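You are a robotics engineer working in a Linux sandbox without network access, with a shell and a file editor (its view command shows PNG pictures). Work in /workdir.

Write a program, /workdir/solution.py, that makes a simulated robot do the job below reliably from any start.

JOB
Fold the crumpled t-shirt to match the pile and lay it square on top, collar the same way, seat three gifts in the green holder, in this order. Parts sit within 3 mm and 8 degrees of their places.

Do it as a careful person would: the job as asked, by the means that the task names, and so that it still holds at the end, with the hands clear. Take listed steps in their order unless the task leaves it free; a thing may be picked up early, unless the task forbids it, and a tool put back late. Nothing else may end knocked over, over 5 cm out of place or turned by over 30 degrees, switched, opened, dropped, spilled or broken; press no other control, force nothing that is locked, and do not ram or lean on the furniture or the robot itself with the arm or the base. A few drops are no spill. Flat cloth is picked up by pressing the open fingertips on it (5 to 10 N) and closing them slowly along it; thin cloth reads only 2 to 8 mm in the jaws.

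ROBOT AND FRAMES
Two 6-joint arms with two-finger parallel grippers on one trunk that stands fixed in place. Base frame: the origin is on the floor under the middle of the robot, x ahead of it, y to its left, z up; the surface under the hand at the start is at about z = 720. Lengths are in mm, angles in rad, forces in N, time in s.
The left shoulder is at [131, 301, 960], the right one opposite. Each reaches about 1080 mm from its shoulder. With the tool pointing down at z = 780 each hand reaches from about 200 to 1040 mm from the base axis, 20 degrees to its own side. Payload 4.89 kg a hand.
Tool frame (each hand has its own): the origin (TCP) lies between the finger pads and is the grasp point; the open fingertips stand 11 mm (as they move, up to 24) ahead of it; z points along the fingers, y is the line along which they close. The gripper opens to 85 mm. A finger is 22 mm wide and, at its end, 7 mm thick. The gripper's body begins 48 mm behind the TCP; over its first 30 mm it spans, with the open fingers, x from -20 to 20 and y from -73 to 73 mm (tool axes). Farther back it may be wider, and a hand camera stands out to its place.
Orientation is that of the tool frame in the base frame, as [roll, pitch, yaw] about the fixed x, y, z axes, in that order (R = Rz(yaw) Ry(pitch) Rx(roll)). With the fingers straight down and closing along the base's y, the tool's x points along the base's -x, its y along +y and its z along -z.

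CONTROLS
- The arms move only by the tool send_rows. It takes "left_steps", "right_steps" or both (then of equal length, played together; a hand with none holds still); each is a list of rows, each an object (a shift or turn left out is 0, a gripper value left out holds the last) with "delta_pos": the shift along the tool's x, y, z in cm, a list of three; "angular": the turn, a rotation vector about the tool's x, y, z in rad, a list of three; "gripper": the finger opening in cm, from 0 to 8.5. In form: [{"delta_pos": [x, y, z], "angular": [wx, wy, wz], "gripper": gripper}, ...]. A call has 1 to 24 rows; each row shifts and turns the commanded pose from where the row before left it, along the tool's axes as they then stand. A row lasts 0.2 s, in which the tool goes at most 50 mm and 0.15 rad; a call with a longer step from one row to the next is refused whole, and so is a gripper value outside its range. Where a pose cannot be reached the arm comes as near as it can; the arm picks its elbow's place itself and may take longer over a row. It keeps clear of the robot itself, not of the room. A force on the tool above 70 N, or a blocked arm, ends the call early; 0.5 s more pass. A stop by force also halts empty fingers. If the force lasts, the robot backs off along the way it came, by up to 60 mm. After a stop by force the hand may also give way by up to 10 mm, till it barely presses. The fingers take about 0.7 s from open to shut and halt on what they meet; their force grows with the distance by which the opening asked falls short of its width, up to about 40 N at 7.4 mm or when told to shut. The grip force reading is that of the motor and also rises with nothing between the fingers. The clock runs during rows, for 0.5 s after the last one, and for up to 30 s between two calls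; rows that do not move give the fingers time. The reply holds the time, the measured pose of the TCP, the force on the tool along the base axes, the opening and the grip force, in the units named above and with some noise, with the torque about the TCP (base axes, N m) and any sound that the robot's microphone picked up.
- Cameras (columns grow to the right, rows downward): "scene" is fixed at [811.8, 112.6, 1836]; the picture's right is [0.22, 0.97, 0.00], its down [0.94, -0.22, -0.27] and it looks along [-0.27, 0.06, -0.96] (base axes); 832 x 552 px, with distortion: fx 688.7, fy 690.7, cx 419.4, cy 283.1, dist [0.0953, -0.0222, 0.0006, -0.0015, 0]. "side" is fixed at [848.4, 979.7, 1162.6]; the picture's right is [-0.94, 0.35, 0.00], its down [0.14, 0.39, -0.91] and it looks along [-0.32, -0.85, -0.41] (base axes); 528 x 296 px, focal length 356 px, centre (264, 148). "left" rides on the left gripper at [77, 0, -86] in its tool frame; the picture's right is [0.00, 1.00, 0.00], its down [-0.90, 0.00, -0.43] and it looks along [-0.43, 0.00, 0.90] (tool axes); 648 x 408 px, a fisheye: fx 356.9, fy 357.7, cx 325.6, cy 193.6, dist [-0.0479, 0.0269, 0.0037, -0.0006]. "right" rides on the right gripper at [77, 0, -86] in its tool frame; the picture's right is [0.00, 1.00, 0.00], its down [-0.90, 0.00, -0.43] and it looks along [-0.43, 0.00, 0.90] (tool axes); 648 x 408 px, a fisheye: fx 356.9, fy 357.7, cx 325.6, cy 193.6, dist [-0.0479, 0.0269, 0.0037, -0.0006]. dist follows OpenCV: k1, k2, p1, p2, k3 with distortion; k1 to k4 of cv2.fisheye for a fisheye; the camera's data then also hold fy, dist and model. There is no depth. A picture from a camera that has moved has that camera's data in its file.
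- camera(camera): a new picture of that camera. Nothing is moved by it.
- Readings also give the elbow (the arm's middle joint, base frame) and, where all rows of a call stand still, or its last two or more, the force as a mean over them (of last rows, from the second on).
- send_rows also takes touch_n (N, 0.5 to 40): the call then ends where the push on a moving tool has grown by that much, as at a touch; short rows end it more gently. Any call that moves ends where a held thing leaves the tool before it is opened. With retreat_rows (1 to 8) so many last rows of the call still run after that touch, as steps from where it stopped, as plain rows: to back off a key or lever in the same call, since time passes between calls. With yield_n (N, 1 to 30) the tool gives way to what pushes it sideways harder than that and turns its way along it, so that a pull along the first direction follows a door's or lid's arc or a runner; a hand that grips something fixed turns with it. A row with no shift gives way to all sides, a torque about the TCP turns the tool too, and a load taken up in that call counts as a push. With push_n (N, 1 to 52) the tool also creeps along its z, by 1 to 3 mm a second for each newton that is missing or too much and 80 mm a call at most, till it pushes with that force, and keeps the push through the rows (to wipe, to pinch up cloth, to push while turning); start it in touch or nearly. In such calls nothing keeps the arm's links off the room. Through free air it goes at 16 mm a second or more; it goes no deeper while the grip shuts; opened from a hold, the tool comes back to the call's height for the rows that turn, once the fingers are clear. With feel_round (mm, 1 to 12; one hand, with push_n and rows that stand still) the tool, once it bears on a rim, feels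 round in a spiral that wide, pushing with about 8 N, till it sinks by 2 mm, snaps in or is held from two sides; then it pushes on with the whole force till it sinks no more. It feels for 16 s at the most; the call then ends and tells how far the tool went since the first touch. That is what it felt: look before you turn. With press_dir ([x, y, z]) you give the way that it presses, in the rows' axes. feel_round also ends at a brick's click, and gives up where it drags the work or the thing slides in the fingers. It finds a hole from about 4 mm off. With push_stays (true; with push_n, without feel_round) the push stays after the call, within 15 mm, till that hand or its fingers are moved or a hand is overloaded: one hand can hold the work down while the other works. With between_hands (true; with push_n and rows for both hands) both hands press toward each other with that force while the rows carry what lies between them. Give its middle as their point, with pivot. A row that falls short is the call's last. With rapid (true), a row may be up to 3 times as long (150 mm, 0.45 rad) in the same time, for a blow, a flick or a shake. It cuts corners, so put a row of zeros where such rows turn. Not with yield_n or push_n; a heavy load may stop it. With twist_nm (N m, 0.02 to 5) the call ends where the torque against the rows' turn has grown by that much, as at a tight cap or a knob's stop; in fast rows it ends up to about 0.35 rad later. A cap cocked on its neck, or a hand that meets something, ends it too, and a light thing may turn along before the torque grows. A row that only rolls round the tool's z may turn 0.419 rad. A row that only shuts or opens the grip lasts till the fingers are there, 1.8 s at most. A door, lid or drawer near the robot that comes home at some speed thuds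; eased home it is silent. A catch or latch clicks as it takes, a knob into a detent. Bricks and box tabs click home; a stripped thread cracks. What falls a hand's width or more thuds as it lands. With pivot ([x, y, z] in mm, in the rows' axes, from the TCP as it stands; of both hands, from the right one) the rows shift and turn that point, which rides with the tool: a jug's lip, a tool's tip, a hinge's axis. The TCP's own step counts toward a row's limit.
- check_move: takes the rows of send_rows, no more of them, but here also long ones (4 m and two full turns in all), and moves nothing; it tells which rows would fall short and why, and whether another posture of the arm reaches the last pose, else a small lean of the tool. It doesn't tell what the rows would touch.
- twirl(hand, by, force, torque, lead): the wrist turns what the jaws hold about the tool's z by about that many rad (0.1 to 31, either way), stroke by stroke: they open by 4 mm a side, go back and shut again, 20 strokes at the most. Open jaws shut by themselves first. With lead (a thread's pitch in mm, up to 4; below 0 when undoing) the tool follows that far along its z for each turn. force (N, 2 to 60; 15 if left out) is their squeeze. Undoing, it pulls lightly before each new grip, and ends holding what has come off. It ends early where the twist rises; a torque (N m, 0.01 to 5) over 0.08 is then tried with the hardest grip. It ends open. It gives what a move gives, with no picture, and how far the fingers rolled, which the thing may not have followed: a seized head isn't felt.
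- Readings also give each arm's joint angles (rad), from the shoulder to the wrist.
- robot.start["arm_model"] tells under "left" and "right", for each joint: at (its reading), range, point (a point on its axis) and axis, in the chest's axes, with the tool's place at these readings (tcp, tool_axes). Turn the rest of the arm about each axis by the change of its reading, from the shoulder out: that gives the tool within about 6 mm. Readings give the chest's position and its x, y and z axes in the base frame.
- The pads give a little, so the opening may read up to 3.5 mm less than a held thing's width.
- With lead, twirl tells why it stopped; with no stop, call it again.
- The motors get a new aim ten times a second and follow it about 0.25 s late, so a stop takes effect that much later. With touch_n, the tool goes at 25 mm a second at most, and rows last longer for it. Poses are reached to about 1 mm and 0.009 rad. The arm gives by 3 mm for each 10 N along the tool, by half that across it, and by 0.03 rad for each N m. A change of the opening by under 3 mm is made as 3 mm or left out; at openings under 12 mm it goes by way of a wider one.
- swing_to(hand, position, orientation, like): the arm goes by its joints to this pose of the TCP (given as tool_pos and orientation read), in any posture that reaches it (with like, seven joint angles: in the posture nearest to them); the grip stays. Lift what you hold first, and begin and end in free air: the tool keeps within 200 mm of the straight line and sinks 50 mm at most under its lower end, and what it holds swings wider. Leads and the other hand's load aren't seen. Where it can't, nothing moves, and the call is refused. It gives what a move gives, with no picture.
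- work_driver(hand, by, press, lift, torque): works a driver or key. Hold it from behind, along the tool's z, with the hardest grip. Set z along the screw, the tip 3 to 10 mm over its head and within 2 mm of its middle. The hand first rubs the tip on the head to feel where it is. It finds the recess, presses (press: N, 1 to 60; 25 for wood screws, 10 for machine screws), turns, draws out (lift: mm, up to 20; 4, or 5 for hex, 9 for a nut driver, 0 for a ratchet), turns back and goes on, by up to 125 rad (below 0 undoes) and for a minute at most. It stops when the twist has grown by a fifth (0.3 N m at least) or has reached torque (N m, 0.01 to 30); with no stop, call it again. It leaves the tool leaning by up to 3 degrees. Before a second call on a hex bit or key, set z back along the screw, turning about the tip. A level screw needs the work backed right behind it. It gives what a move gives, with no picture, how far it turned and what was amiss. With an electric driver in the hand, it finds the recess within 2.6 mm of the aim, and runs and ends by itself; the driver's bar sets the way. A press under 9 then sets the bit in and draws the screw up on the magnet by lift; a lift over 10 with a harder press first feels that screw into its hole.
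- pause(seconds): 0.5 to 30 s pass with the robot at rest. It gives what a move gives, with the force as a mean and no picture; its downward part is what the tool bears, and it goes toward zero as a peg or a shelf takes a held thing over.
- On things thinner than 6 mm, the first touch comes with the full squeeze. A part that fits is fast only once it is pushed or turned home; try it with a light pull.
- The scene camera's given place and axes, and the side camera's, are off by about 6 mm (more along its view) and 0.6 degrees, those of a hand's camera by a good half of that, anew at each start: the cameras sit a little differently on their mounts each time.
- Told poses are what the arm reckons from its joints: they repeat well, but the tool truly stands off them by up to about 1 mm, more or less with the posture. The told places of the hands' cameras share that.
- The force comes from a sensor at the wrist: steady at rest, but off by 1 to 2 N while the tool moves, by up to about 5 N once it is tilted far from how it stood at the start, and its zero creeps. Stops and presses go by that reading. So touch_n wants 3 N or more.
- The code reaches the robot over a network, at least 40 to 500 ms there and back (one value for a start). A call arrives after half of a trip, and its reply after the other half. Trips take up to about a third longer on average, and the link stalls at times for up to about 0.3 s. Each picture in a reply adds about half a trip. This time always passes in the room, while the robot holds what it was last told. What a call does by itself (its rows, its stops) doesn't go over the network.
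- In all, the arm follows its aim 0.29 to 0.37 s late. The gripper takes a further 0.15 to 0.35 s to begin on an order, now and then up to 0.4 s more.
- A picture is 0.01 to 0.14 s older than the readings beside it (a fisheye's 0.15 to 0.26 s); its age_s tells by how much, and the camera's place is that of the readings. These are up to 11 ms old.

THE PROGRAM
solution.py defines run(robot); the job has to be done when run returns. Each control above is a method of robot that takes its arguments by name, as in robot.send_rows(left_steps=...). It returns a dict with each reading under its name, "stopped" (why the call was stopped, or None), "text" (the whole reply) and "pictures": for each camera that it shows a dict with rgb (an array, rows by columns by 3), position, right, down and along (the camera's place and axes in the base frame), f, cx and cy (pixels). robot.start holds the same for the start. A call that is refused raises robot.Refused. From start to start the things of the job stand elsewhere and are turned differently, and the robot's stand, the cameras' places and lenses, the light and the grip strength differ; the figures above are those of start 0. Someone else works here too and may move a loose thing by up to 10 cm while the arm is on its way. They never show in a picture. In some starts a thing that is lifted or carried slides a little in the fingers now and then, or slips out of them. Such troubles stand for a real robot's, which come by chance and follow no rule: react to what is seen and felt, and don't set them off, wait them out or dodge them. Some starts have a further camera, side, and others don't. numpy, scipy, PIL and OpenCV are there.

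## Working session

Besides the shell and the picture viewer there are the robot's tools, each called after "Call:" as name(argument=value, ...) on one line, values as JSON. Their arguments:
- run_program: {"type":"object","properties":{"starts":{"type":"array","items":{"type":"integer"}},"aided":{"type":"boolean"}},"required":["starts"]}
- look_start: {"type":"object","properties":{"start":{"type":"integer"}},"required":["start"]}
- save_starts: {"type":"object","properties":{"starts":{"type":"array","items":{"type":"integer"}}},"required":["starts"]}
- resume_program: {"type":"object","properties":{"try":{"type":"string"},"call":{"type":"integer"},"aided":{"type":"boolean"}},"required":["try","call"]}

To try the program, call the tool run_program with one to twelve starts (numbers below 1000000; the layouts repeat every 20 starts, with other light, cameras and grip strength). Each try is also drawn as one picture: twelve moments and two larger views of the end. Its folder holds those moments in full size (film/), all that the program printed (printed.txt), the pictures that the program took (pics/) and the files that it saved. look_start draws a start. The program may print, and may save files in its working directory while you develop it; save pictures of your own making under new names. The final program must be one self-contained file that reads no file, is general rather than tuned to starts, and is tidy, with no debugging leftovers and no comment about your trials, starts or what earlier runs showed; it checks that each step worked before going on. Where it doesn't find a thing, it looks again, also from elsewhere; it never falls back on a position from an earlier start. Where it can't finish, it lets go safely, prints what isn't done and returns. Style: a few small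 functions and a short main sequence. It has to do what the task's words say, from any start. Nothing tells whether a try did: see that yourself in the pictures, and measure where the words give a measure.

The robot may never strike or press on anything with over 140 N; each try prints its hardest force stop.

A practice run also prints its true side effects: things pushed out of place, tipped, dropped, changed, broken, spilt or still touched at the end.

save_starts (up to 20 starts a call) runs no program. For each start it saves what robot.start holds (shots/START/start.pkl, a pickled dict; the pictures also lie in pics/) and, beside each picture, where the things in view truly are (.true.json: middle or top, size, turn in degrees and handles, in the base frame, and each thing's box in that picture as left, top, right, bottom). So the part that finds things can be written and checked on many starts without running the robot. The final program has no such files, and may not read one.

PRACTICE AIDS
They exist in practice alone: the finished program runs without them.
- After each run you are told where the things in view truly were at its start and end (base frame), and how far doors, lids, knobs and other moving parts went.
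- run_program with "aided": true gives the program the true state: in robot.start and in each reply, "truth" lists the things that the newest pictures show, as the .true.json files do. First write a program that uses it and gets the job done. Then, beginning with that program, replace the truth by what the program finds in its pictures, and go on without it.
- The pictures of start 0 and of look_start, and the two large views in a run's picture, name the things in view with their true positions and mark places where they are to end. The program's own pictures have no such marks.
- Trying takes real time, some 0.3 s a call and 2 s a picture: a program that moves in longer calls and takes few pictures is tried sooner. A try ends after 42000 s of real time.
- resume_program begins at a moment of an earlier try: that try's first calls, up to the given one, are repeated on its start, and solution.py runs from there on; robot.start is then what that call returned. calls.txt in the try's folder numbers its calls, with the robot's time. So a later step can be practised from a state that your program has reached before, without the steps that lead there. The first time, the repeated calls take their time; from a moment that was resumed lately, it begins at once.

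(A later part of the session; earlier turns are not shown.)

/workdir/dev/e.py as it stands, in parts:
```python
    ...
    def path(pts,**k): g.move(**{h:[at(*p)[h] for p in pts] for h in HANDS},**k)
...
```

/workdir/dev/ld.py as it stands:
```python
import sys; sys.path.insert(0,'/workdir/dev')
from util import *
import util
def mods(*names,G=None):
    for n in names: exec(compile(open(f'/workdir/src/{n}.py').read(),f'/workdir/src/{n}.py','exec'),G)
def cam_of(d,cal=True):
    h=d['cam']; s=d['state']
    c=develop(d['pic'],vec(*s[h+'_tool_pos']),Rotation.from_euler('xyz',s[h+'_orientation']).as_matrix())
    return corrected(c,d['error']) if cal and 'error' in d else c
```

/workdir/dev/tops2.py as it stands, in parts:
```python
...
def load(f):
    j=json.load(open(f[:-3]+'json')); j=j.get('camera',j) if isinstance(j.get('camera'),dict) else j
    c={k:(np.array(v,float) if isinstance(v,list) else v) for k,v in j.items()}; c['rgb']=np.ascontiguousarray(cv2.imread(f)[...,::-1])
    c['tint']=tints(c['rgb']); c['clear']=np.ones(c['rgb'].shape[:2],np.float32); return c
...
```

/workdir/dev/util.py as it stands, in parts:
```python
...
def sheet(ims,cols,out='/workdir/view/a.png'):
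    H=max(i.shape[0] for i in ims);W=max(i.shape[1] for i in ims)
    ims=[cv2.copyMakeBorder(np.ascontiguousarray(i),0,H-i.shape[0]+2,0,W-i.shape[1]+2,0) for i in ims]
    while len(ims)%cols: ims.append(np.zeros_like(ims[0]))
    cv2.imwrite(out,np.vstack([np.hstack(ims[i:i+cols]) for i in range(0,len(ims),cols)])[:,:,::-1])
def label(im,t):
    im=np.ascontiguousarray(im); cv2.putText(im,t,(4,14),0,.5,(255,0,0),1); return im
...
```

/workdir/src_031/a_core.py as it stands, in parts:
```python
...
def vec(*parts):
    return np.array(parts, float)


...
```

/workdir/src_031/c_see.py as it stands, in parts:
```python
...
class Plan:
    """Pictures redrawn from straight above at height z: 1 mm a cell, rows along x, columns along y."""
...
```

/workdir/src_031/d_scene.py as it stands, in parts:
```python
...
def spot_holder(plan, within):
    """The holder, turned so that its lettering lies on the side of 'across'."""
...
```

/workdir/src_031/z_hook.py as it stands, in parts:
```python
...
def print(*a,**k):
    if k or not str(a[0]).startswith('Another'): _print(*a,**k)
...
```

Call:
run_program(starts=[3000,3012,3014,3006,3018,3011,3008,3019,3004,3010,3016,3002])

```text
start 3000: the program ran to its end; ended at 460 s after 231 calls; force stops 0; side effects: none; picture: runs/031_start3000/film.png
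truly, at the start (base frame, mm): yellow t-shirt middle [757.0, 105.0, 742.0], its own corners (two of the hem, then the upper outer ends) [[706.0, 82.0, 723.0], [761.0, 111.0, 722.0], [790.0, 44.0, 721.0], [713.0, 221.0, 721.0]], the middle of its top edge [803.0, 141.0, 722.0], 22% lying open; toothbrush case middle [598.0, 380.0, 739.0], turned 86.0 degrees; toothpaste middle [723.0, 502.0, 742.0], turned 99.0 degrees; sticker roll middle [590.0, -321.0, 738.0], turned 52.0 degrees; folded yellow t-shirt middle [819.0, -237.0, 759.0], turned -89.0 degrees; t-shirt board middle [771.0, -234.0, 724.0], turned -90.0 degrees; folded yellow t-shirt middle [817.0, -233.0, 738.0], turned -91.0 degrees; gift board middle [740.0, 472.0, 724.0], turned -90.0 degrees
truly, at the end (base frame, mm): yellow t-shirt middle [808.0, -240.0, 783.0], its own corners (two of the hem, then the upper outer ends) [[868.0, -216.0, 774.0], [864.0, -263.0, 777.0], [868.0, -312.0, 771.0], [876.0, -182.0, 777.0]], the middle of its top edge [933.0, -247.0, 770.0], 29% lying open; toothbrush case middle [850.0, 471.0, 744.0], turned 90.0 degrees; toothpaste middle [791.0, 504.0, 747.0], turned 90.0 degrees; sticker roll middle [792.0, 411.0, 746.0], turned 47.0 degrees; gift board middle [740.0, 472.0, 724.0], turned -90.0 degrees; gift holder middle [820.0, 472.0, 735.0], turned -90.0 degrees
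truly, parts that move: sliding glass door slides from 0 (shut) to 1150 (open) mm: 1150 at the start, 1150 to 1150 on the way, 1150 at the end

start 3012: the program ran to its end; ended at 617 s after 316 calls; force stops 0; side effects: none; picture: runs/031_start3012/film.png
truly, at the start (base frame, mm): yellow t-shirt middle [757.0, 105.0, 742.0], its own corners (two of the hem, then the upper outer ends) [[706.0, 82.0, 723.0], [761.0, 111.0, 722.0], [790.0, 44.0, 721.0], [713.0, 221.0, 721.0]], the middle of its top edge [803.0, 141.0, 722.0], 22% lying open; toothbrush case middle [605.0, 418.0, 739.0], turned 103.0 degrees; toothpaste middle [695.0, 472.0, 742.0], turned -90.0 degrees; sticker roll middle [589.0, -149.0, 741.0], turned -167.0 degrees; t-shirt board middle [748.0, -229.0, 724.0], turned -87.0 degrees; folded yellow t-shirt middle [796.0, -229.0, 759.0], turned -85.0 degrees; folded yellow t-shirt middle [797.0, -224.0, 738.0], turned -88.0 degrees
truly, at the end (base frame, mm): yellow t-shirt middle [784.0, -228.0, 783.0], its own corners (two of the hem, then the upper outer ends) [[851.0, -198.0, 775.0], [851.0, -264.0, 774.0], [850.0, -233.0, 778.0], [846.0, -176.0, 780.0]], the middle of its top edge [906.0, -220.0, 771.0], 28% lying open; toothbrush case middle [851.0, 472.0, 744.0], turned 90.0 degrees; toothpaste middle [792.0, 505.0, 747.0], turned -90.0 degrees; sticker roll middle [793.0, 411.0, 746.0], turned 105.0 degrees; gift board middle [740.0, 472.0, 724.0], turned -90.0 degrees; gift holder middle [820.0, 472.0, 735.0], turned -90.0 degrees
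truly, parts that move: sliding glass door slides from 0 (shut) to 1150 (open) mm: 1150 at the start, 1150 to 1150 on the way, 1150 at the end
Another try at the shirt: it does not lie neatly on the pile

start 3014: the program ran to its end; ended at 437 s after 209 calls; force stops 0; side effects: none; picture: runs/031_start3014/film.png
truly, at the start (base frame, mm): yellow t-shirt middle [707.0, 105.0, 742.0], its own corners (two of the hem, then the upper outer ends) [[656.0, 82.0, 723.0], [711.0, 111.0, 722.0], [740.0, 44.0, 721.0], [663.0, 221.0, 721.0]], the middle of its top edge [753.0, 141.0, 722.0], 22% lying open; toothbrush case middle [541.0, 488.0, 739.0], turned 134.0 degrees; toothpaste middle [645.0, 472.0, 742.0], turned -90.0 degrees; sticker roll middle [596.0, -223.0, 741.0], turned 21.0 degrees; gift board middle [690.0, 472.0, 724.0], turned -90.0 degrees; gift holder middle [770.0, 472.0, 735.0], turned -90.0 degrees; t-shirt board middle [759.0, -152.0, 724.0], turned -92.0 degrees; folded yellow t-shirt middle [806.0, -157.0, 759.0], turned -91.0 degrees; folded yellow t-shirt middle [805.0, -155.0, 738.0], turned -94.0 degrees
truly, at the end (base frame, mm): yellow t-shirt middle [793.0, -159.0, 783.0], its own corners (two of the hem, then the upper outer ends) [[862.0, -150.0, 775.0], [863.0, -186.0, 773.0], [864.0, -194.0, 774.0], [860.0, -96.0, 784.0]], the middle of its top edge [908.0, -164.0, 771.0], 27% lying open; toothbrush case middle [800.0, 472.0, 744.0], turned 90.0 degrees; toothpaste middle [741.0, 504.0, 747.0], turned -90.0 degrees; sticker roll middle [742.0, 410.0, 746.0], turned -71.0 degrees; gift board middle [690.0, 472.0, 724.0], turned -90.0 degrees; gift holder middle [770.0, 471.0, 735.0], turned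 -90.0 degrees
truly, parts that move: sliding glass door slides from 0 (shut) to 1150 (open) mm: 1150 at the start, 1150 to 1150 on the way, 1150 at the end

start 3006: the program ran to its end; ended at 822 s after 424 calls; force stops 0; side effects: none; picture: runs/031_start3006/film.png
truly, at the start (base frame, mm): yellow t-shirt middle [757.0, 5.0, 742.0], its own corners (two of the hem, then the upper outer ends) [[706.0, -18.0, 723.0], [761.0, 11.0, 722.0], [790.0, -56.0, 721.0], [713.0, 121.0, 721.0]], the middle of its top edge [803.0, 41.0, 722.0], 22% lying open; toothbrush case middle [606.0, 458.0, 739.0], turned -177.0 degrees; toothpaste middle [695.0, 372.0, 742.0], turned -90.0 degrees; sticker roll middle [670.0, -379.0, 741.0], turned 75.0 degrees; folded yellow t-shirt middle [847.0, -258.0, 759.0], turned -72.0 degrees; t-shirt board middle [800.0, -269.0, 724.0], turned -73.0 degrees; folded yellow t-shirt middle [845.0, -251.0, 738.0], turned -74.0 degrees
truly, at the end (base frame, mm): yellow t-shirt middle [836.0, -263.0, 782.0], its own corners (two of the hem, then the upper outer ends) [[880.0, -227.0, 774.0], [897.0, -291.0, 784.0], [917.0, -266.0, 773.0], [899.0, -224.0, 771.0]], the middle of its top edge [960.0, -239.0, 771.0], 32% lying open; toothbrush case middle [845.0, 368.0, 744.0], turned 93.0 degrees; toothpaste middle [785.0, 398.0, 747.0], turned -87.0 degrees; sticker roll middle [790.0, 305.0, 746.0], turned 108.0 degrees; gift board middle [735.0, 364.0, 724.0], turned -87.0 degrees
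truly, parts that move: sliding glass door slides from 0 (shut) to 1150 (open) mm: 1150 at the start, 1150 to 1150 on the way, 1150 at the end
Another try at the shirt: it does not lie neatly on the pile
Another try at the shirt: the shirt does not lie flat on its front
Another try at the sticker roll: a motion was stopped: stopped in row 8 (right hand): the held thing left the tool; the commanded pose is now the measured one

start 3018: the program ran to its end; ended at 483 s after 256 calls; force stops 0; side effects: none; picture: runs/031_start3018/film.png
truly, at the start (base frame, mm): yellow t-shirt middle [757.0, 55.0, 742.0], its own corners (two of the hem, then the upper outer ends) [[706.0, 32.0, 723.0], [761.0, 61.0, 722.0], [790.0, -6.0, 721.0], [713.0, 171.0, 721.0]], the middle of its top edge [803.0, 91.0, 722.0], 22% lying open; toothbrush case middle [574.0, 349.0, 736.0], turned -102.0 degrees; toothpaste middle [695.0, 422.0, 742.0], turned -90.0 degrees; sticker roll middle [621.0, -225.0, 741.0], turned 163.0 degrees; gift board middle [740.0, 422.0, 724.0], turned -90.0 degrees; gift holder middle [820.0, 422.0, 735.0], turned -90.0 degrees
truly, at the end (base frame, mm): yellow t-shirt middle [813.0, -287.0, 782.0], its own corners (two of the hem, then the upper outer ends) [[875.0, -251.0, 782.0], [886.0, -319.0, 775.0], [889.0, -340.0, 779.0], [867.0, -239.0, 785.0]], the middle of its top edge [936.0, -269.0, 771.0], 29% lying open; toothbrush case middle [850.0, 422.0, 744.0], turned -90.0 degrees; toothpaste middle [792.0, 455.0, 747.0], turned -90.0 degrees; sticker roll middle [791.0, 363.0, 746.0], turned 165.0 degrees; gift board middle [740.0, 422.0, 724.0], turned -90.0 degrees
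truly, parts that move: sliding glass door slides from 0 (shut) to 1150 (open) mm: 1150 at the start, 1150 to 1150 on the way, 1150 at the end
Another try at the sticker roll: the sticker roll was not gripped

start 3011: the program ran to its end; ended at 504 s after 265 calls; force stops 0; side effects: none; picture: runs/031_start3011/film.png
truly, at the start (base frame, mm): yellow t-shirt middle [757.0, -95.0, 742.0], its own corners (two of the hem, then the upper outer ends) [[706.0, -118.0, 723.0], [761.0, -89.0, 722.0], [789.0, -156.0, 721.0], [713.0, 21.0, 721.0]], the middle of its top edge [802.0, -59.0, 722.0], 22% lying open; toothbrush case middle [562.0, 295.0, 732.0], turned -93.0 degrees; toothpaste middle [695.0, 272.0, 742.0], turned -90.0 degrees; sticker roll middle [553.0, -352.0, 737.0], turned 41.0 degrees; gift board middle [740.0, 272.0, 724.0], turned -90.0 degrees; gift holder middle [820.0, 272.0, 735.0], turned -90.0 degrees
truly, at the end (base frame, mm): yellow t-shirt middle [771.0, -436.0, 784.0], its own corners (two of the hem, then the upper outer ends) [[837.0, -393.0, 776.0], [814.0, -462.0, 773.0], [829.0, -476.0, 778.0], [844.0, -393.0, 772.0]], the middle of its top edge [895.0, -424.0, 771.0], 27% lying open; toothbrush case middle [851.0, 272.0, 744.0], turned -90.0 degrees; toothpaste middle [793.0, 306.0, 747.0], turned -90.0 degrees; sticker roll middle [792.0, 213.0, 746.0], turned 43.0 degrees; folded yellow t-shirt middle [788.0, -445.0, 759.0], turned -89.0 degrees; t-shirt board middle [740.0, -442.0, 724.0], turned -90.0 degrees; folded yellow t-shirt middle [786.0, -442.0, 738.0], turned -91.0 degrees
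truly, parts that move: sliding glass door slides from 0 (shut) to 1150 (open) mm: 1150 at the start, 1150 to 1150 on the way, 1150 at the end

start 3008: the program ran to its end; ended at 488 s after 237 calls; force stops 0; side effects: none; picture: runs/031_start3008/film.png
truly, at the start (base frame, mm): yellow t-shirt middle [757.0, -45.0, 742.0], its own corners (two of the hem, then the upper outer ends) [[706.0, -68.0, 723.0], [761.0, -39.0, 722.0], [790.0, -106.0, 721.0], [713.0, 71.0, 721.0]], the middle of its top edge [802.0, -9.0, 722.0], 22% lying open; toothbrush case middle [573.0, 293.0, 736.0], turned -81.0 degrees; toothpaste middle [665.0, 330.0, 742.0], turned -109.0 degrees; sticker roll middle [605.0, -307.0, 741.0], turned 170.0 degrees; gift board middle [740.0, 322.0, 724.0], turned -90.0 degrees; folded yellow t-shirt middle [826.0, -340.0, 759.0], turned -70.0 degrees; t-shirt board middle [779.0, -353.0, 724.0], turned -71.0 degrees; folded yellow t-shirt middle [823.0, -335.0, 738.0], turned -73.0 degrees
truly, at the end (base frame, mm): yellow t-shirt middle [819.0, -347.0, 785.0], its own corners (two of the hem, then the upper outer ends) [[856.0, -305.0, 782.0], [892.0, -355.0, 780.0], [897.0, -404.0, 770.0], [871.0, -290.0, 770.0]], the middle of its top edge [934.0, -313.0, 771.0], 29% lying open; toothbrush case middle [850.0, 321.0, 744.0], turned -90.0 degrees; toothpaste middle [792.0, 354.0, 747.0], turned -90.0 degrees; sticker roll middle [792.0, 262.0, 746.0], turned 166.0 degrees; gift board middle [740.0, 322.0, 724.0], turned -90.0 degrees
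truly, parts that move: sliding glass door slides from 0 (shut) to 1150 (open) mm: 1150 at the start, 1150 to 1150 on the way, 1150 at the end

start 3019: the program ran to its end; ended at 1432 s after 641 calls; force stops 0; side effects: none; picture: runs/031_start3019/film.png
truly, at the start (base frame, mm): yellow t-shirt middle [757.0, -95.0, 742.0], its own corners (two of the hem, then the upper outer ends) [[706.0, -118.0, 723.0], [761.0, -89.0, 722.0], [789.0, -156.0, 721.0], [713.0, 21.0, 721.0]], the middle of its top edge [802.0, -59.0, 722.0], 22% lying open; toothbrush case middle [596.0, 292.0, 739.0], turned -47.0 degrees; toothpaste middle [695.0, 272.0, 742.0], turned -90.0 degrees; sticker roll middle [642.0, -380.0, 741.0], turned 49.0 degrees; gift board middle [740.0, 272.0, 724.0], turned -90.0 degrees; gift holder middle [820.0, 272.0, 735.0], turned -90.0 degrees; folded yellow t-shirt middle [854.0, -356.0, 759.0], turned -79.0 degrees; t-shirt board middle [807.0, -362.0, 724.0], turned -80.0 degrees; folded yellow t-shirt middle [854.0, -347.0, 738.0], turned -81.0 degrees
truly, at the end (base frame, mm): yellow t-shirt middle [838.0, -357.0, 783.0], its own corners (two of the hem, then the upper outer ends) [[896.0, -304.0, 773.0], [891.0, -388.0, 781.0], [915.0, -394.0, 770.0], [896.0, -283.0, 774.0]], the middle of its top edge [959.0, -328.0, 771.0], 30% lying open; toothbrush case middle [855.0, 270.0, 744.0], turned -86.0 degrees; toothpaste middle [794.0, 298.0, 747.0], turned -86.0 degrees; sticker roll middle [801.0, 205.0, 746.0], turned 50.0 degrees
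truly, parts that move: sliding glass door slides from 0 (shut) to 1150 (open) mm: 1150 at the start, 1150 to 1150 on the way, 1150 at the end
Another try at the shirt: it does not lie neatly on the pile
Another try at the shirt: the shirt does not lie flat on its front
Another try at the shirt: the shirt does not lie flat on its front
Another try at the shirt: the cloth slipped out of the fingers
Another try at the shirt: the shirt does not hang by a corner
Another try at the shirt: the shirt does not lie flat on its front
Another try at the shirt: the shirt does not lie flat on its front

start 3004: the program ran to its end; ended at 460 s after 243 calls; force stops 0; side effects: none; picture: runs/031_start3004/film.png
truly, at the start (base frame, mm): yellow t-shirt middle [757.0, 6.0, 742.0], its own corners (two of the hem, then the upper outer ends) [[706.0, -17.0, 723.0], [761.0, 12.0, 722.0], [790.0, -56.0, 721.0], [713.0, 121.0, 721.0]], the middle of its top edge [802.0, 41.0, 722.0], 22% lying open; toothbrush case middle [595.0, 351.0, 739.0], turned -89.0 degrees; toothpaste middle [684.0, 381.0, 742.0], turned 78.0 degrees; sticker roll middle [570.0, -279.0, 739.0], turned 18.0 degrees; gift board middle [740.0, 372.0, 724.0], turned -90.0 degrees; gift holder middle [820.0, 372.0, 735.0], turned -90.0 degrees
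truly, at the end (base frame, mm): yellow t-shirt middle [792.0, -324.0, 783.0], its own corners (two of the hem, then the upper outer ends) [[850.0, -299.0, 774.0], [856.0, -345.0, 772.0], [859.0, -377.0, 777.0], [856.0, -259.0, 771.0]], the middle of its top edge [918.0, -302.0, 770.0], 29% lying open; toothbrush case middle [849.0, 373.0, 744.0], turned -90.0 degrees; toothpaste middle [791.0, 404.0, 747.0], turned 90.0 degrees; sticker roll middle [791.0, 311.0, 746.0], turned -165.0 degrees; gift board middle [740.0, 372.0, 724.0], turned -90.0 degrees; t-shirt board middle [758.0, -326.0, 724.0], turned -81.0 degrees
truly, parts that move: sliding glass door slides from 0 (shut) to 1150 (open) mm: 1150 at the start, 1150 to 1150 on the way, 1150 at the end
Another try at the sticker roll: the sticker roll was not gripped

start 3010: the program ran to its end; ended at 901 s after 470 calls; force stops 0; side effects: none; picture: runs/031_start3010/film.png
truly, at the start (base frame, mm): yellow t-shirt middle [707.0, 105.0, 742.0], its own corners (two of the hem, then the upper outer ends) [[656.0, 82.0, 723.0], [711.0, 111.0, 722.0], [740.0, 44.0, 721.0], [663.0, 221.0, 721.0]], the middle of its top edge [753.0, 141.0, 722.0], 22% lying open; toothbrush case middle [580.0, 472.0, 739.0], turned -90.0 degrees; toothpaste middle [645.0, 472.0, 742.0], turned -90.0 degrees; sticker roll middle [550.0, -320.0, 739.0], turned 128.0 degrees; gift board middle [690.0, 472.0, 724.0], turned -90.0 degrees; gift holder middle [770.0, 472.0, 735.0], turned -90.0 degrees
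truly, at the end (base frame, mm): yellow t-shirt middle [760.0, -257.0, 783.0], its own corners (two of the hem, then the upper outer ends) [[829.0, -242.0, 775.0], [820.0, -274.0, 775.0], [825.0, -318.0, 773.0], [826.0, -208.0, 783.0]], the middle of its top edge [882.0, -257.0, 771.0], 28% lying open; toothbrush case middle [799.0, 472.0, 744.0], turned -90.0 degrees; toothpaste middle [742.0, 504.0, 747.0], turned -89.0 degrees; sticker roll middle [742.0, 411.0, 746.0], turned 44.0 degrees; gift board middle [690.0, 472.0, 724.0], turned -90.0 degrees; gift holder middle [770.0, 472.0, 735.0], turned -90.0 degrees
truly, parts that move: sliding glass door slides from 0 (shut) to 1150 (open) mm: 1150 at the start, 1150 to 1150 on the way, 1150 at the end
Another try at the shirt: it does not lie neatly on the pile
Another try at the shirt: the shirt does not lie flat on its front
Another try at the shirt: the fingers did not catch the cloth
Another try at the shirt: the shirt does not lie flat on its front
Another try at the sticker roll: the sticker roll was not gripped

start 3016: the program ran to its end; ended at 509 s after 228 calls; force stops 0; side effects: none; picture: runs/031_start3016/film.png
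truly, at the start (base frame, mm): yellow t-shirt middle [657.0, -95.0, 742.0], its own corners (two of the hem, then the upper outer ends) [[606.0, -118.0, 723.0], [661.0, -89.0, 722.0], [689.0, -156.0, 721.0], [613.0, 21.0, 721.0]], the middle of its top edge [702.0, -59.0, 722.0], 22% lying open; toothbrush case middle [514.0, 253.0, 739.0], turned 89.0 degrees; toothpaste middle [596.0, 303.0, 742.0], turned 116.0 degrees; sticker roll middle [502.0, -349.0, 741.0], turned 119.0 degrees; gift board middle [640.0, 272.0, 724.0], turned -90.0 degrees; gift holder middle [720.0, 272.0, 735.0], turned -90.0 degrees; folded yellow t-shirt middle [713.0, -445.0, 759.0], turned -88.0 degrees; folded yellow t-shirt middle [712.0, -441.0, 738.0], turned -90.0 degrees; t-shirt board middle [665.0, -443.0, 724.0], turned -89.0 degrees
truly, at the end (base frame, mm): yellow t-shirt middle [702.0, -447.0, 785.0], its own corners (two of the hem, then the upper outer ends) [[753.0, -435.0, 783.0], [767.0, -468.0, 773.0], [758.0, -513.0, 771.0], [761.0, -401.0, 770.0]], the middle of its top edge [823.0, -445.0, 771.0], 29% lying open; toothbrush case middle [750.0, 272.0, 744.0], turned 90.0 degrees; toothpaste middle [692.0, 305.0, 747.0], turned 90.0 degrees; sticker roll middle [692.0, 212.0, 746.0], turned -63.0 degrees; t-shirt board middle [665.0, -443.0, 724.0], turned -89.0 degrees; folded yellow t-shirt middle [713.0, -445.0, 759.0], turned -88.0 degrees; folded yellow t-shirt middle [712.0, -441.0, 738.0], turned -90.0 degrees
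truly, parts that move: sliding glass door slides from 0 (shut) to 1150 (open) mm: 1150 at the start, 1150 to 1150 on the way, 1150 at the end
Another try at the sticker roll: a motion was stopped: stopped in row 15 (left hand): the held thing left the tool; the commanded pose is now the measured one

start 3002: the program ran to its end; ended at 392 s after 224 calls; force stops 0; side effects: none; picture: runs/031_start3002/film.png
truly, at the start (base frame, mm): yellow t-shirt middle [707.0, -45.0, 742.0], its own corners (two of the hem, then the upper outer ends) [[656.0, -68.0, 723.0], [711.0, -39.0, 722.0], [740.0, -106.0, 721.0], [663.0, 71.0, 721.0]], the middle of its top edge [752.0, -9.0, 722.0], 22% lying open; toothbrush case middle [580.0, 322.0, 739.0], turned -90.0 degrees; toothpaste middle [513.0, 248.0, 734.0], turned -99.0 degrees; sticker roll middle [540.0, -294.0, 741.0], turned -86.0 degrees; gift board middle [690.0, 322.0, 724.0], turned -90.0 degrees; gift holder middle [770.0, 322.0, 735.0], turned -90.0 degrees; folded yellow t-shirt middle [765.0, -328.0, 759.0], turned -77.0 degrees; t-shirt board middle [718.0, -334.0, 724.0], turned -78.0 degrees; folded yellow t-shirt middle [764.0, -318.0, 738.0], turned -80.0 degrees
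truly, at the end (base frame, mm): yellow t-shirt middle [759.0, -339.0, 782.0], its own corners (two of the hem, then the upper outer ends) [[819.0, -298.0, 774.0], [828.0, -334.0, 776.0], [809.0, -415.0, 761.0], [834.0, -345.0, 780.0]], the middle of its top edge [881.0, -321.0, 770.0], 29% lying open; toothbrush case middle [793.0, 319.0, 744.0], turned -86.0 degrees; toothpaste middle [733.0, 348.0, 747.0], turned -86.0 degrees; sticker roll middle [740.0, 255.0, 746.0], turned -171.0 degrees; gift board middle [684.0, 311.0, 724.0], turned -86.0 degrees; t-shirt board middle [718.0, -334.0, 724.0], turned -78.0 degrees
truly, parts that move: sliding glass door slides from 0 (shut) to 1150 (open) mm: 1150 at the start, 1150 to 1150 on the way, 1150 at the end
```

```bash
cd /workdir && cat dev/tops2.py && python dev/tops2.py 031
```

```text
exec(open('/workdir/dev/cl.py').read())
import json
def load(f):
    j=json.load(open(f[:-3]+'json')); j=j.get('camera',j) if isinstance(j.get('camera'),dict) else j
    c={k:(np.array(v,float) if isinstance(v,list) else v) for k,v in j.items()}; c['rgb']=np.ascontiguousarray(cv2.imread(f)[...,::-1])
    c['tint']=tints(c['rgb']); c['clear']=np.ones(c['rgb'].shape[:2],np.float32); return c
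ims=[]
for run in sorted(sum([glob.glob(f'/workdir/runs/{a}_start*') for a in sys.argv[1:]],[])):
    pile=None; res=[]
    for f in sorted(glob.glob(run+'/pics/*_right.png'))[7:]:
        j=json.load(open(f[:-3]+'json')); p=np.array(j['position']); a=np.array(j['along']); r=np.array(j['right']); d=np.array(j['down'])
        Rt=np.linalg.solve(np.array([[0,1,0],[-.9,0,-.43],[-.43,0,.9]]),np.array([r,d,a])).T; w=Rt@vec(-.24,0,.97)
        if abs((p+420*w)[2]-762)<4 and (p+420*w)[1]<-100:
            c=load(f); plan=Plan([c],p+420*w,200,762); pile=spot_pile(plan,plan.seen) or pile
        elif abs((p+470*w)[2]-780)<4 and pile and np.linalg.norm((p+470*w-pile.centre)[:2])<20:
            c=load(f); cloth=Cloth(Plan([c],pile.centre,200,780)); u,v=pile.local(cloth.outline); lu,lv=np.mean(pile.local(cloth.logo),axis=1)
            res.append((c,pile,f"beyond pile (229x189): far {u.max()-114.5:.0f} near {-u.min()-114.5:.0f} left {v.max()-94.5:.0f} right {-v.min()-94.5:.0f} | logo {lu:.0f} {lv:.0f}"))
    for k,(c,pile,txt) in enumerate(res):
        print(run[-4:],'final' if k==len(res)-1 else 'rejected',txt)
        plan,im=rgbplan([c],pile.centre,150,780); im=np.ascontiguousarray(im[::-1,::-1]); q=Box(pile.centre,pile.yaw,229,189).corners()
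        cv2.polylines(im,[np.int32([[300-x for x in px(plan,p)] for p in q])],True,(0,0,255),1)
        ims.append(label(im,run[-4:]+('' if k==len(res)-1 else ' rejected')))
sheet(ims,5)
3000 final beyond pile (229x189): far 5 near 3 left -7 right 8 | logo 27 -10
3002 final beyond pile (229x189): far 5 near 3 left -2 right 12 | logo 25 -15
3004 final beyond pile (229x189): far 6 near 6 left -3 right 5 | logo 21 -0
3006 rejected beyond pile (229x189): far 3 near 2 left 7 right -6 | logo 26 15
3006 final beyond pile (229x189): far 6 near 7 left 10 right 14 | logo 22 -13
3008 final beyond pile (229x189): far 6 near 1 left -4 right 6 | logo 25 -10
3010 rejected beyond pile (229x189): far 4 near 2 left -5 right 7 | logo 27 -18
3010 final beyond pile (229x189): far 2 near 4 left -6 right 8 | logo 16 2
3011 final beyond pile (229x189): far 2 near 10 left 15 right -7 | logo 16 10
3012 rejected beyond pile (229x189): far 2 near 6 left -8 right 9 | logo 20 -18
3012 final beyond pile (229x189): far 2 near 5 left -2 right 2 | logo 18 -3
3014 final beyond pile (229x189): far 2 near 4 left -5 right 9 | logo 17 1
3016 final beyond pile (229x189): far 2 near 2 left 1 right 10 | logo 21 -5
3018 final beyond pile (229x189): far 5 near 7 left -2 right 9 | logo 17 0
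3019 rejected beyond pile (229x189): far -0 near 11 left 14 right -7 | logo 10 16
3019 final beyond pile (229x189): far 4 near 9 left 7 right 3 | logo 17 2
```

View /workdir/view/a.png

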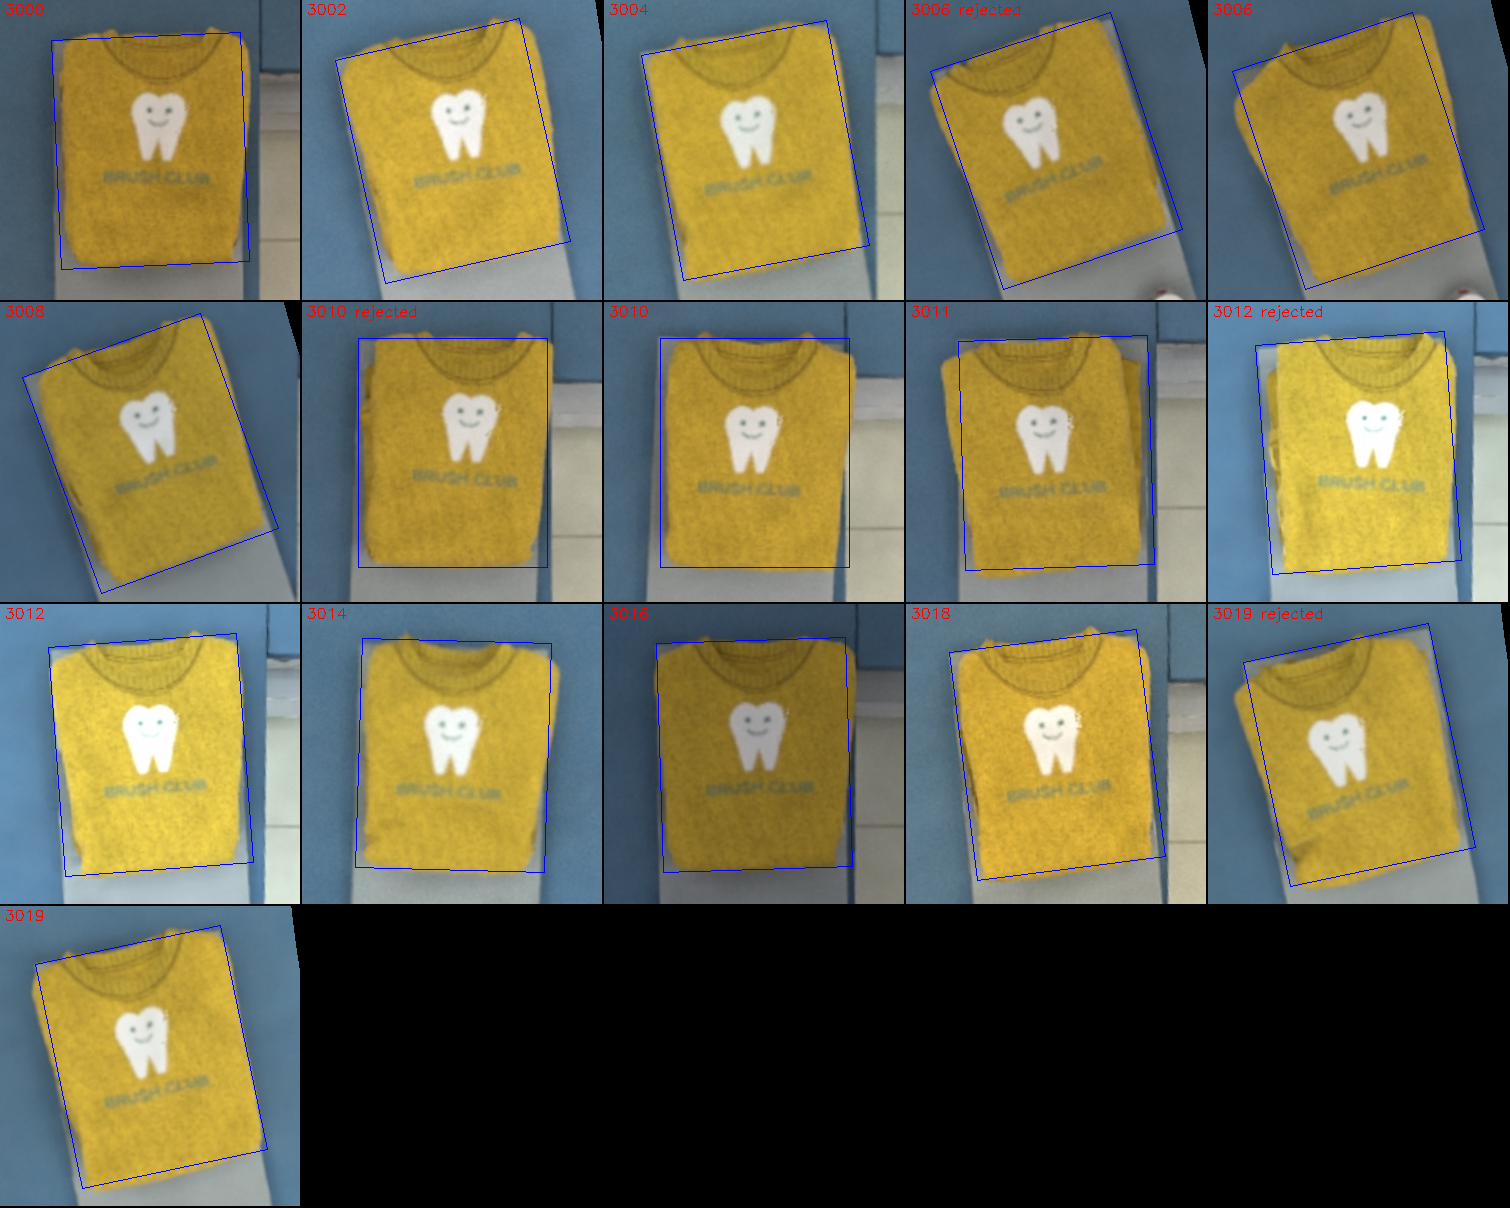

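```bash
cd /workdir && ls runs/031_start3002 && cat > dev/pock.py <<'E'
import numpy as np
D={3000:((740,472,-90),(850,471,90),(791,504,90),(792,411)),
3012:((740,472,-90),(851,472,90),(792,505,-90),(793,411)),
3014:((690,472,-90),(800,472,90),(741,504,-90),(742,410)),
3006:((735,364,-87),(845,368,93),(785,398,-87),(790,305)),
3018:((740,422,-90),(850,422,-90),(792,455,-90),(791,363)),
3011:((740,272,-90),(851,272,-90),(793,306,-90),(792,213)),
3008:((740,322,-90),(850,321,-90),(792,354,-90),(792,262)),
3004:((740,372,-90),(849,373,-90),(791,404,90),(791,311)),
3010:((690,472,-90),(799,472,-90),(742,504,-89),(742,411)),
3016:((640,272,-90),(750,272,90),(692,305,90),(692,212)),
3002:((684,311,-86),(793,319,-86),(733,348,-86),(740,255))}
for k,(b,*g) in D.items():
    a=np.radians(b[2]+90); R=np.array([[np.cos(a),-np.sin(a)],[np.sin(a),np.cos(a)]])
    print(k,[round(float(np.linalg.norm(np.array(p[:2])-np.array(b[:2])-R@np.array(o))),1) for p,o in zip(g,((110,0),(52,33),(52,-60)))])
g=np.array([(855,270),(794,298),(801,205)]); o=np.array([(110,0),(52,33),(52,-60)]); a=np.radians(4); R=np.array([[np.cos(a),-np.sin(a)],[np.sin(a),np.cos(a)]])
print('3019 implied board centre',g-o@R.T)
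E
python dev/pock.py; for s in 3018 3004 3010; do echo == $s; tail -n 200 runs/031_start$s/calls.txt | head -3; done
```

```text
calls.txt
film
film.png
pics
printed.txt
solution.py
3000 [1.0, 1.4, 1.0]
3012 [1.0, 0.0, 1.4]
3014 [0.0, 1.4, 2.0]
3006 [1.8, 1.7, 1.8]
3018 [0.0, 0.0, 1.4]
3011 [1.0, 1.4, 1.0]
3008 [1.0, 1.0, 0.0]
3004 [1.4, 1.4, 1.4]
3010 [1.0, 1.0, 1.0]
3016 [0.0, 0.0, 0.0]
3002 [0.8, 0.7, 0.2]
3019 implied board centre [[745.26795447 262.32678789]
 [744.42863302 261.45304971]
 [744.94128096 261.22650638]]
== 3018
57 95.2 s camera
58 98.1 s send_rows
59 100.4 s send_rows
== 3004
44 75.6 s send_rows
45 79.6 s send_rows
46 81.2 s send_rows
== 3010
271 532.3 s send_rows
272 534.8 s send_rows
273 537.1 s send_rows
```

View /workdir/runs/031_start3002/film.png

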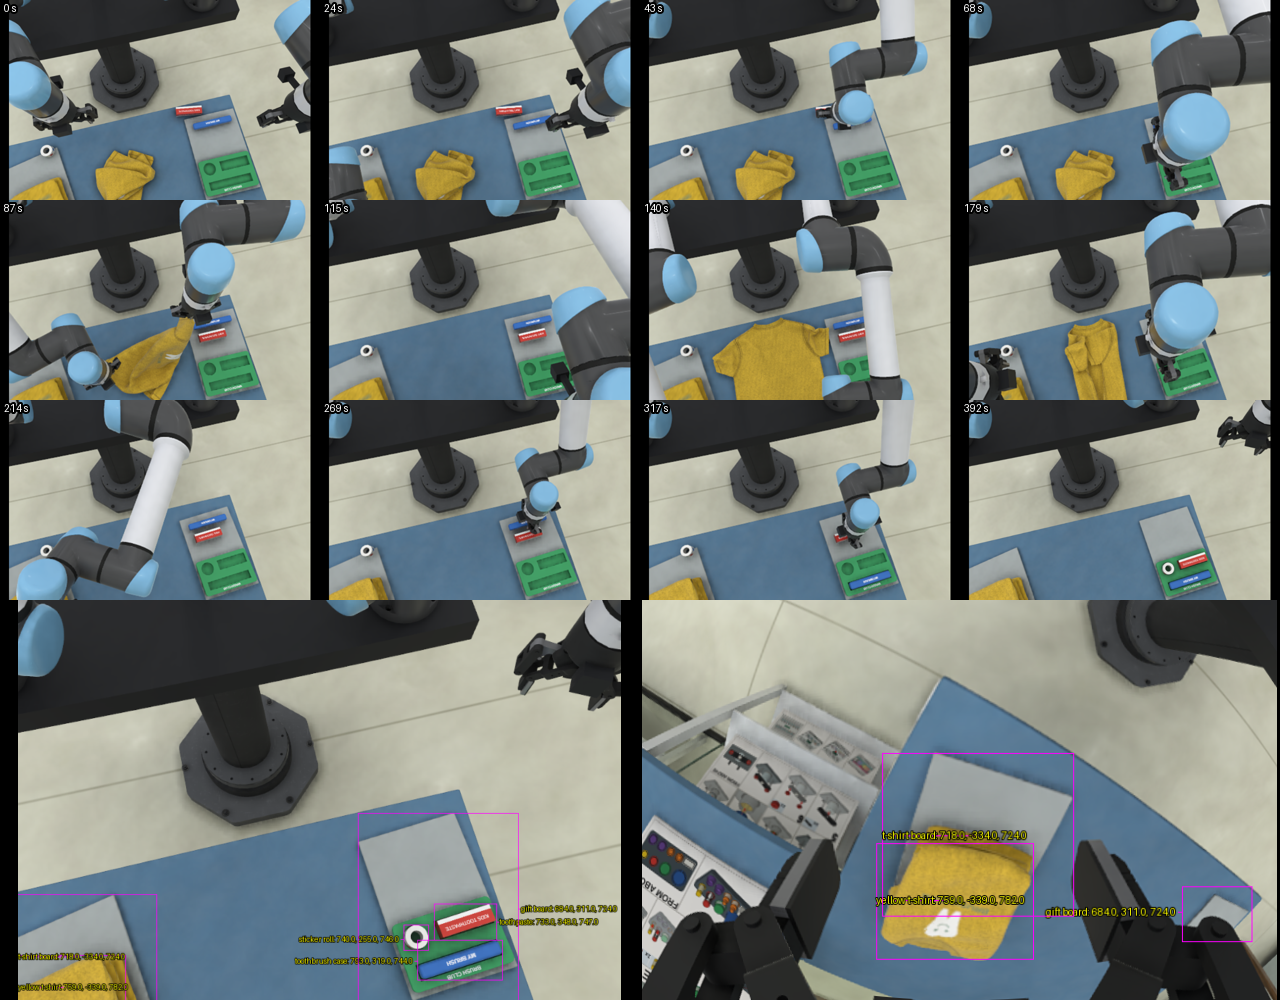

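```bash
cd /workdir && cat dev/story2.py; for s in 3018 3004 3010; do echo == $s; ls runs/031_start$s/pics/*.png | wc -l; done; tail -n 75 runs/031_start3018/calls.txt | awk '{printf "%s:%s:%s ", $1,$2,substr($4,1,4)}'; ls runs/031_start3018/pics/*.png | tail -n 30 | xargs -n1 basename | tr '\n' ' '
```

```text
exec(open('/workdir/dev/cl.py').read())
run=f'/workdir/runs/{sys.argv[1]}'; cx,cy=map(float,sys.argv[2:4]); lo,hi=map(int,sys.argv[4:6]); size=int(sys.argv[6]) if len(sys.argv)>6 else 220
ims=[]
for f in sorted(glob.glob(run+'/pics/*_left.png')):
    n=int(os.path.basename(f)[:3]); g=run+f'/pics/{n+1:03d}_right.png'
    if lo<=n<=hi and os.path.exists(g):
        cs=[{**load(x),'clear':np.ones((408,648),np.float32)} for x in (f,g)]
        if abs(cs[0]['position'][2]-1240)>70: continue
        plan,im=rgbplan(cs,vec(cx,cy),290,724); ims.append(label(cv2.resize(im[::-1,::-1],(size,size),interpolation=cv2.INTER_AREA),str(n)))
sheet(ims,8)
== 3018
76
== 3004
68
== 3010
115
182:346.7:send 183:348.3:send 184:351.4:send 185:352.4:send 186:355.0:send 187:355.2:came 188:355.6:came 189:358.4:send 190:358.6:came 191:361.6:send 192:363.2:send 193:363.3:came 194:366.2:send 195:366.4:came 196:366.6:came 197:369.5:send 198:369.7:came 199:372.8:send 200:376.0:send 201:376.2:came 202:379.7:send 203:383.0:send 204:384.0:send 205:385.6:send 206:387.0:send 207:390.2:send 208:391.2:send 209:392.8:send 210:395.2:send 211:395.4:came 212:395.6:came 213:398.5:send 214:398.7:came 215:401.9:send 216:404.5:send 217:404.7:came 218:408.2:send 219:411.5:send 220:412.5:send 221:414.7:send 222:419.1:send 223:421.9:send 224:423.5:send 225:425.3:send 226:428.3:send 227:428.4:came 228:428.7:came 229:431.6:send 230:431.8:came 231:434.8:send 232:437.6:send 233:437.8:came 234:441.3:send 235:444.7:send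 236:445.7:send 237:447.8:send 238:452.2:send 239:454.6:send 240:456.0:send 241:457.8:send 242:460.0:send 243:463.0:send 244:464.0:send 245:466.6:send 246:466.8:came 247:467.0:came 248:469.9:send 249:470.1:came 250:473.1:send 251:475.9:send 252:476.1:came 253:477.3:send 254:479.9:send 255:480.9:send 256:482.5:send 177_left.png 180_left.png 195_left.png 196_right.png 198_left.png 201_left.png 203_left.png 204_right.png 207_left.png 210_left.png 224_left.png 225_right.png 227_left.png 231_left.png 233_left.png 234_right.png 236_left.png 239_left.png 250_left.png 251_right.png 253_left.png 257_right.png 268_left.png 269_right.png 271_left.png 274_left.png 288_left.png 289_right.png 291_left.png 294_left.png 
```

```bash
cd /workdir && cat > dev/close.py <<'E'
exec(open('/workdir/dev/cl.py').read())
import json
ims=[]
for a in sys.argv[1:]:
    fs=sorted(glob.glob(f'/workdir/runs/{a}/pics/*_left.png')+glob.glob(f'/workdir/runs/{a}/pics/*_right.png'))[-32:]
    for f in fs:
        j=json.load(open(f[:-3]+'json')); p=np.array(j['position'])
        if p[2]<1010:
            im=cv2.imread(f)[60:260,224:424]; ims.append(label(np.ascontiguousarray(im),a[-4:]+' '+os.path.basename(f)[:-4]))
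sheet(ims,8)
E
python dev/close.py 031_start3018 031_start3004 031_start3010
```

```text
(no output)
```

View /workdir/view/a.png

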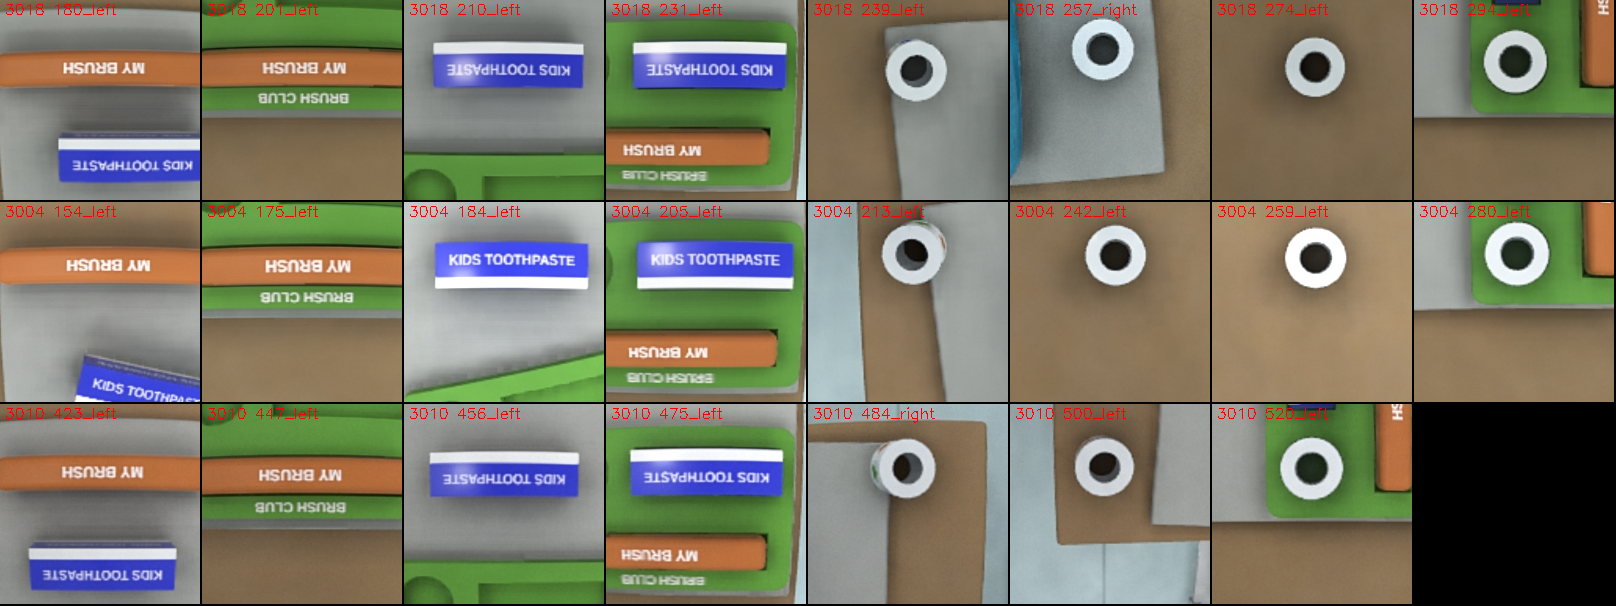

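```bash
cd /workdir && cat > dev/nudge.py <<'E'
exec(open('/workdir/dev/tops2.py').read().split('ims=[]')[0])
for a in sys.argv[1:]:
    print('==',a); last=None
    for f in sorted(glob.glob(f'/workdir/runs/{a}/pics/*_left.png'))[1:]:
        c=load(f)
        if c['position'][2]<1150: continue
        plan=Plan([c],vec(780,330),260,742); b=spot_holder(plan,plan.seen)
        if b and abs(b.length-190)<12 and abs(b.width-120)<12:
            print(os.path.basename(f)[:3],f'({b.centre[0]:.0f},{b.centre[1]:.0f},{b.yaw%180:.1f})',end='  ')
    print()
E
python dev/nudge.py 031_start3002 031_start3006 031_start3019 031_start3008
```

```text
== 031_start3002
002 (770,325,90.1)  018 (766,321,89.9)  052 (770,324,90.2)  162 (763,320,93.6)  167 (763,320,94.0)  172 (760,316,93.5)  190 (763,320,93.9)  195 (763,320,93.8)  202 (763,320,94.0)  222 (763,320,93.8)  231 (763,320,93.5)  252 (763,320,94.2)  
== 031_start3006
002 (822,381,90.3)  018 (811,372,90.0)  038 (822,381,90.0)  043 (809,371,89.3)  156 (820,380,90.9)  159 (820,379,91.2)  163 (807,370,90.5)  218 (820,379,91.0)  222 (820,380,90.8)  226 (807,370,90.4)  321 (817,378,93.2)  326 (817,377,93.0)  331 (804,368,92.4)  355 (817,377,93.3)  375 (817,377,93.1)  384 (817,377,92.9)  403 (817,377,93.0)  412 (817,377,93.2)  429 (817,377,93.2)  446 (817,377,92.9)  466 (817,377,92.8)  
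== 031_start3019
002 (825,275,90.2)  018 (817,275,89.6)  162 (825,274,90.7)  218 (825,274,90.9)  272 (825,274,90.9)  368 (825,274,90.5)  390 (825,274,90.8)  447 (824,274,90.8)  499 (832,275,92.6)  593 (830,271,94.2)  621 (830,270,93.9)  629 (830,271,94.1)  649 (830,270,93.9)  657 (830,271,93.8)  673 (830,271,94.0)  693 (830,271,94.1)  
== 031_start3008
002 (812,325,89.8)  018 (816,318,89.6)  053 (812,324,89.9)  164 (812,324,89.9)  185 (812,324,89.7)  191 (812,324,89.9)  195 (813,317,89.3)  201 (812,324,89.8)  222 (812,324,89.6)  230 (812,324,89.3)  248 (812,324,89.4)  268 (812,325,89.7)  
```

```bash
cd /workdir && sed 's/res.append((c,pile,f"/res.append((c,pile,f"pile {pile.length:.0f}x{pile.width:.0f} over {max(np.abs(u).max()-pile.length\/2,np.abs(v).max()-pile.width\/2):.1f} | /' dev/tops2.py > dev/tops3.py && python dev/tops3.py 023 031
```

```text
2000 rejected pile 222x183 over 25.4 | beyond pile (229x189): far 3 near -3 left -7 right 22 | logo 24 -3
2000 rejected pile 222x183 over 22.9 | beyond pile (229x189): far 3 near 1 left -5 right 20 | logo 19 -8
2000 final pile 222x183 over 15.7 | beyond pile (229x189): far 7 near 4 left -7 right 13 | logo 33 -5
2001 final pile 218x179 over 18.2 | beyond pile (229x189): far 4 near -5 left -7 right 13 | logo 25 -10
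2002 final pile 225x185 over 9.7 | beyond pile (229x189): far 6 near 7 left 0 right 7 | logo 23 -6
2003 final pile 220x181 over 8.0 | beyond pile (229x189): far 4 near -4 left 2 right -1 | logo 27 1
2005 final pile 218x179 over 17.1 | beyond pile (229x189): far 1 near 2 left -8 right 12 | logo 21 -11
2007 final pile 222x183 over 7.2 | beyond pile (229x189): far 3 near 1 left -1 right 1 | logo 25 1
2009 final pile 216x178 over 20.6 | beyond pile (229x189): far 4 near -4 left -9 right 15 | logo 28 -14
2011 final pile 221x182 over 9.3 | beyond pile (229x189): far 3 near 2 left 6 right -7 | logo 21 4
2013 final pile 220x182 over 12.6 | beyond pile (229x189): far 1 near 8 left 6 right -7 | logo 18 3
2015 final pile 222x184 over 13.2 | beyond pile (229x189): far 3 near 7 left 11 right -6 | logo 14 8
2017 final pile 222x183 over 12.7 | beyond pile (229x189): far 2 near 3 left 10 right -7 | logo 20 -1
2019 rejected pile 217x179 over 20.2 | beyond pile (229x189): far 3 near -4 left -1 right 15 | logo 20 -28
2019 final pile 217x179 over 9.5 | beyond pile (229x189): far 1 near -1 left 5 right -2 | logo 11 7
3000 final pile 220x181 over 12.1 | beyond pile (229x189): far 5 near 3 left -7 right 8 | logo 27 -10
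3002 final pile 221x182 over 15.1 | beyond pile (229x189): far 5 near 3 left -2 right 12 | logo 25 -15
3004 final pile 222x183 over 10.2 | beyond pile (229x189): far 6 near 6 left -3 right 5 | logo 21 -0
3006 rejected pile 216x178 over 12.3 | beyond pile (229x189): far 3 near 2 left 7 right -6 | logo 26 15
3006 final pile 216x178 over 19.3 | beyond pile (229x189): far 6 near 7 left 10 right 14 | logo 22 -13
3008 final pile 217x180 over 12.2 | beyond pile (229x189): far 6 near 1 left -4 right 6 | logo 25 -10
3010 rejected pile 218x178 over 12.0 | beyond pile (229x189): far 4 near 2 left -5 right 7 | logo 27 -18
3010 final pile 218x178 over 13.0 | beyond pile (229x189): far 2 near 4 left -6 right 8 | logo 16 2
3011 final pile 221x183 over 18.0 | beyond pile (229x189): far 2 near 10 left 15 right -7 | logo 16 10
3012 rejected pile 216x180 over 13.3 | beyond pile (229x189): far 2 near 6 left -8 right 9 | logo 20 -18
3012 final pile 216x179 over 11.3 | beyond pile (229x189): far 2 near 5 left -2 right 2 | logo 18 -3
3014 final pile 220x185 over 10.7 | beyond pile (229x189): far 2 near 4 left -5 right 9 | logo 17 1
3016 final pile 220x181 over 13.9 | beyond pile (229x189): far 2 near 2 left 1 right 10 | logo 21 -5
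3018 final pile 221x182 over 11.9 | beyond pile (229x189): far 5 near 7 left -2 right 9 | logo 17 0
3019 rejected pile 221x183 over 16.7 | beyond pile (229x189): far -0 near 11 left 14 right -7 | logo 10 16
3019 final pile 221x183 over 12.5 | beyond pile (229x189): far 4 near 9 left 7 right 3 | logo 17 2
```

```bash
cd /workdir && python dev/story2.py 031_start3019 760 0 150 600 190
```

```text
(no output)
```

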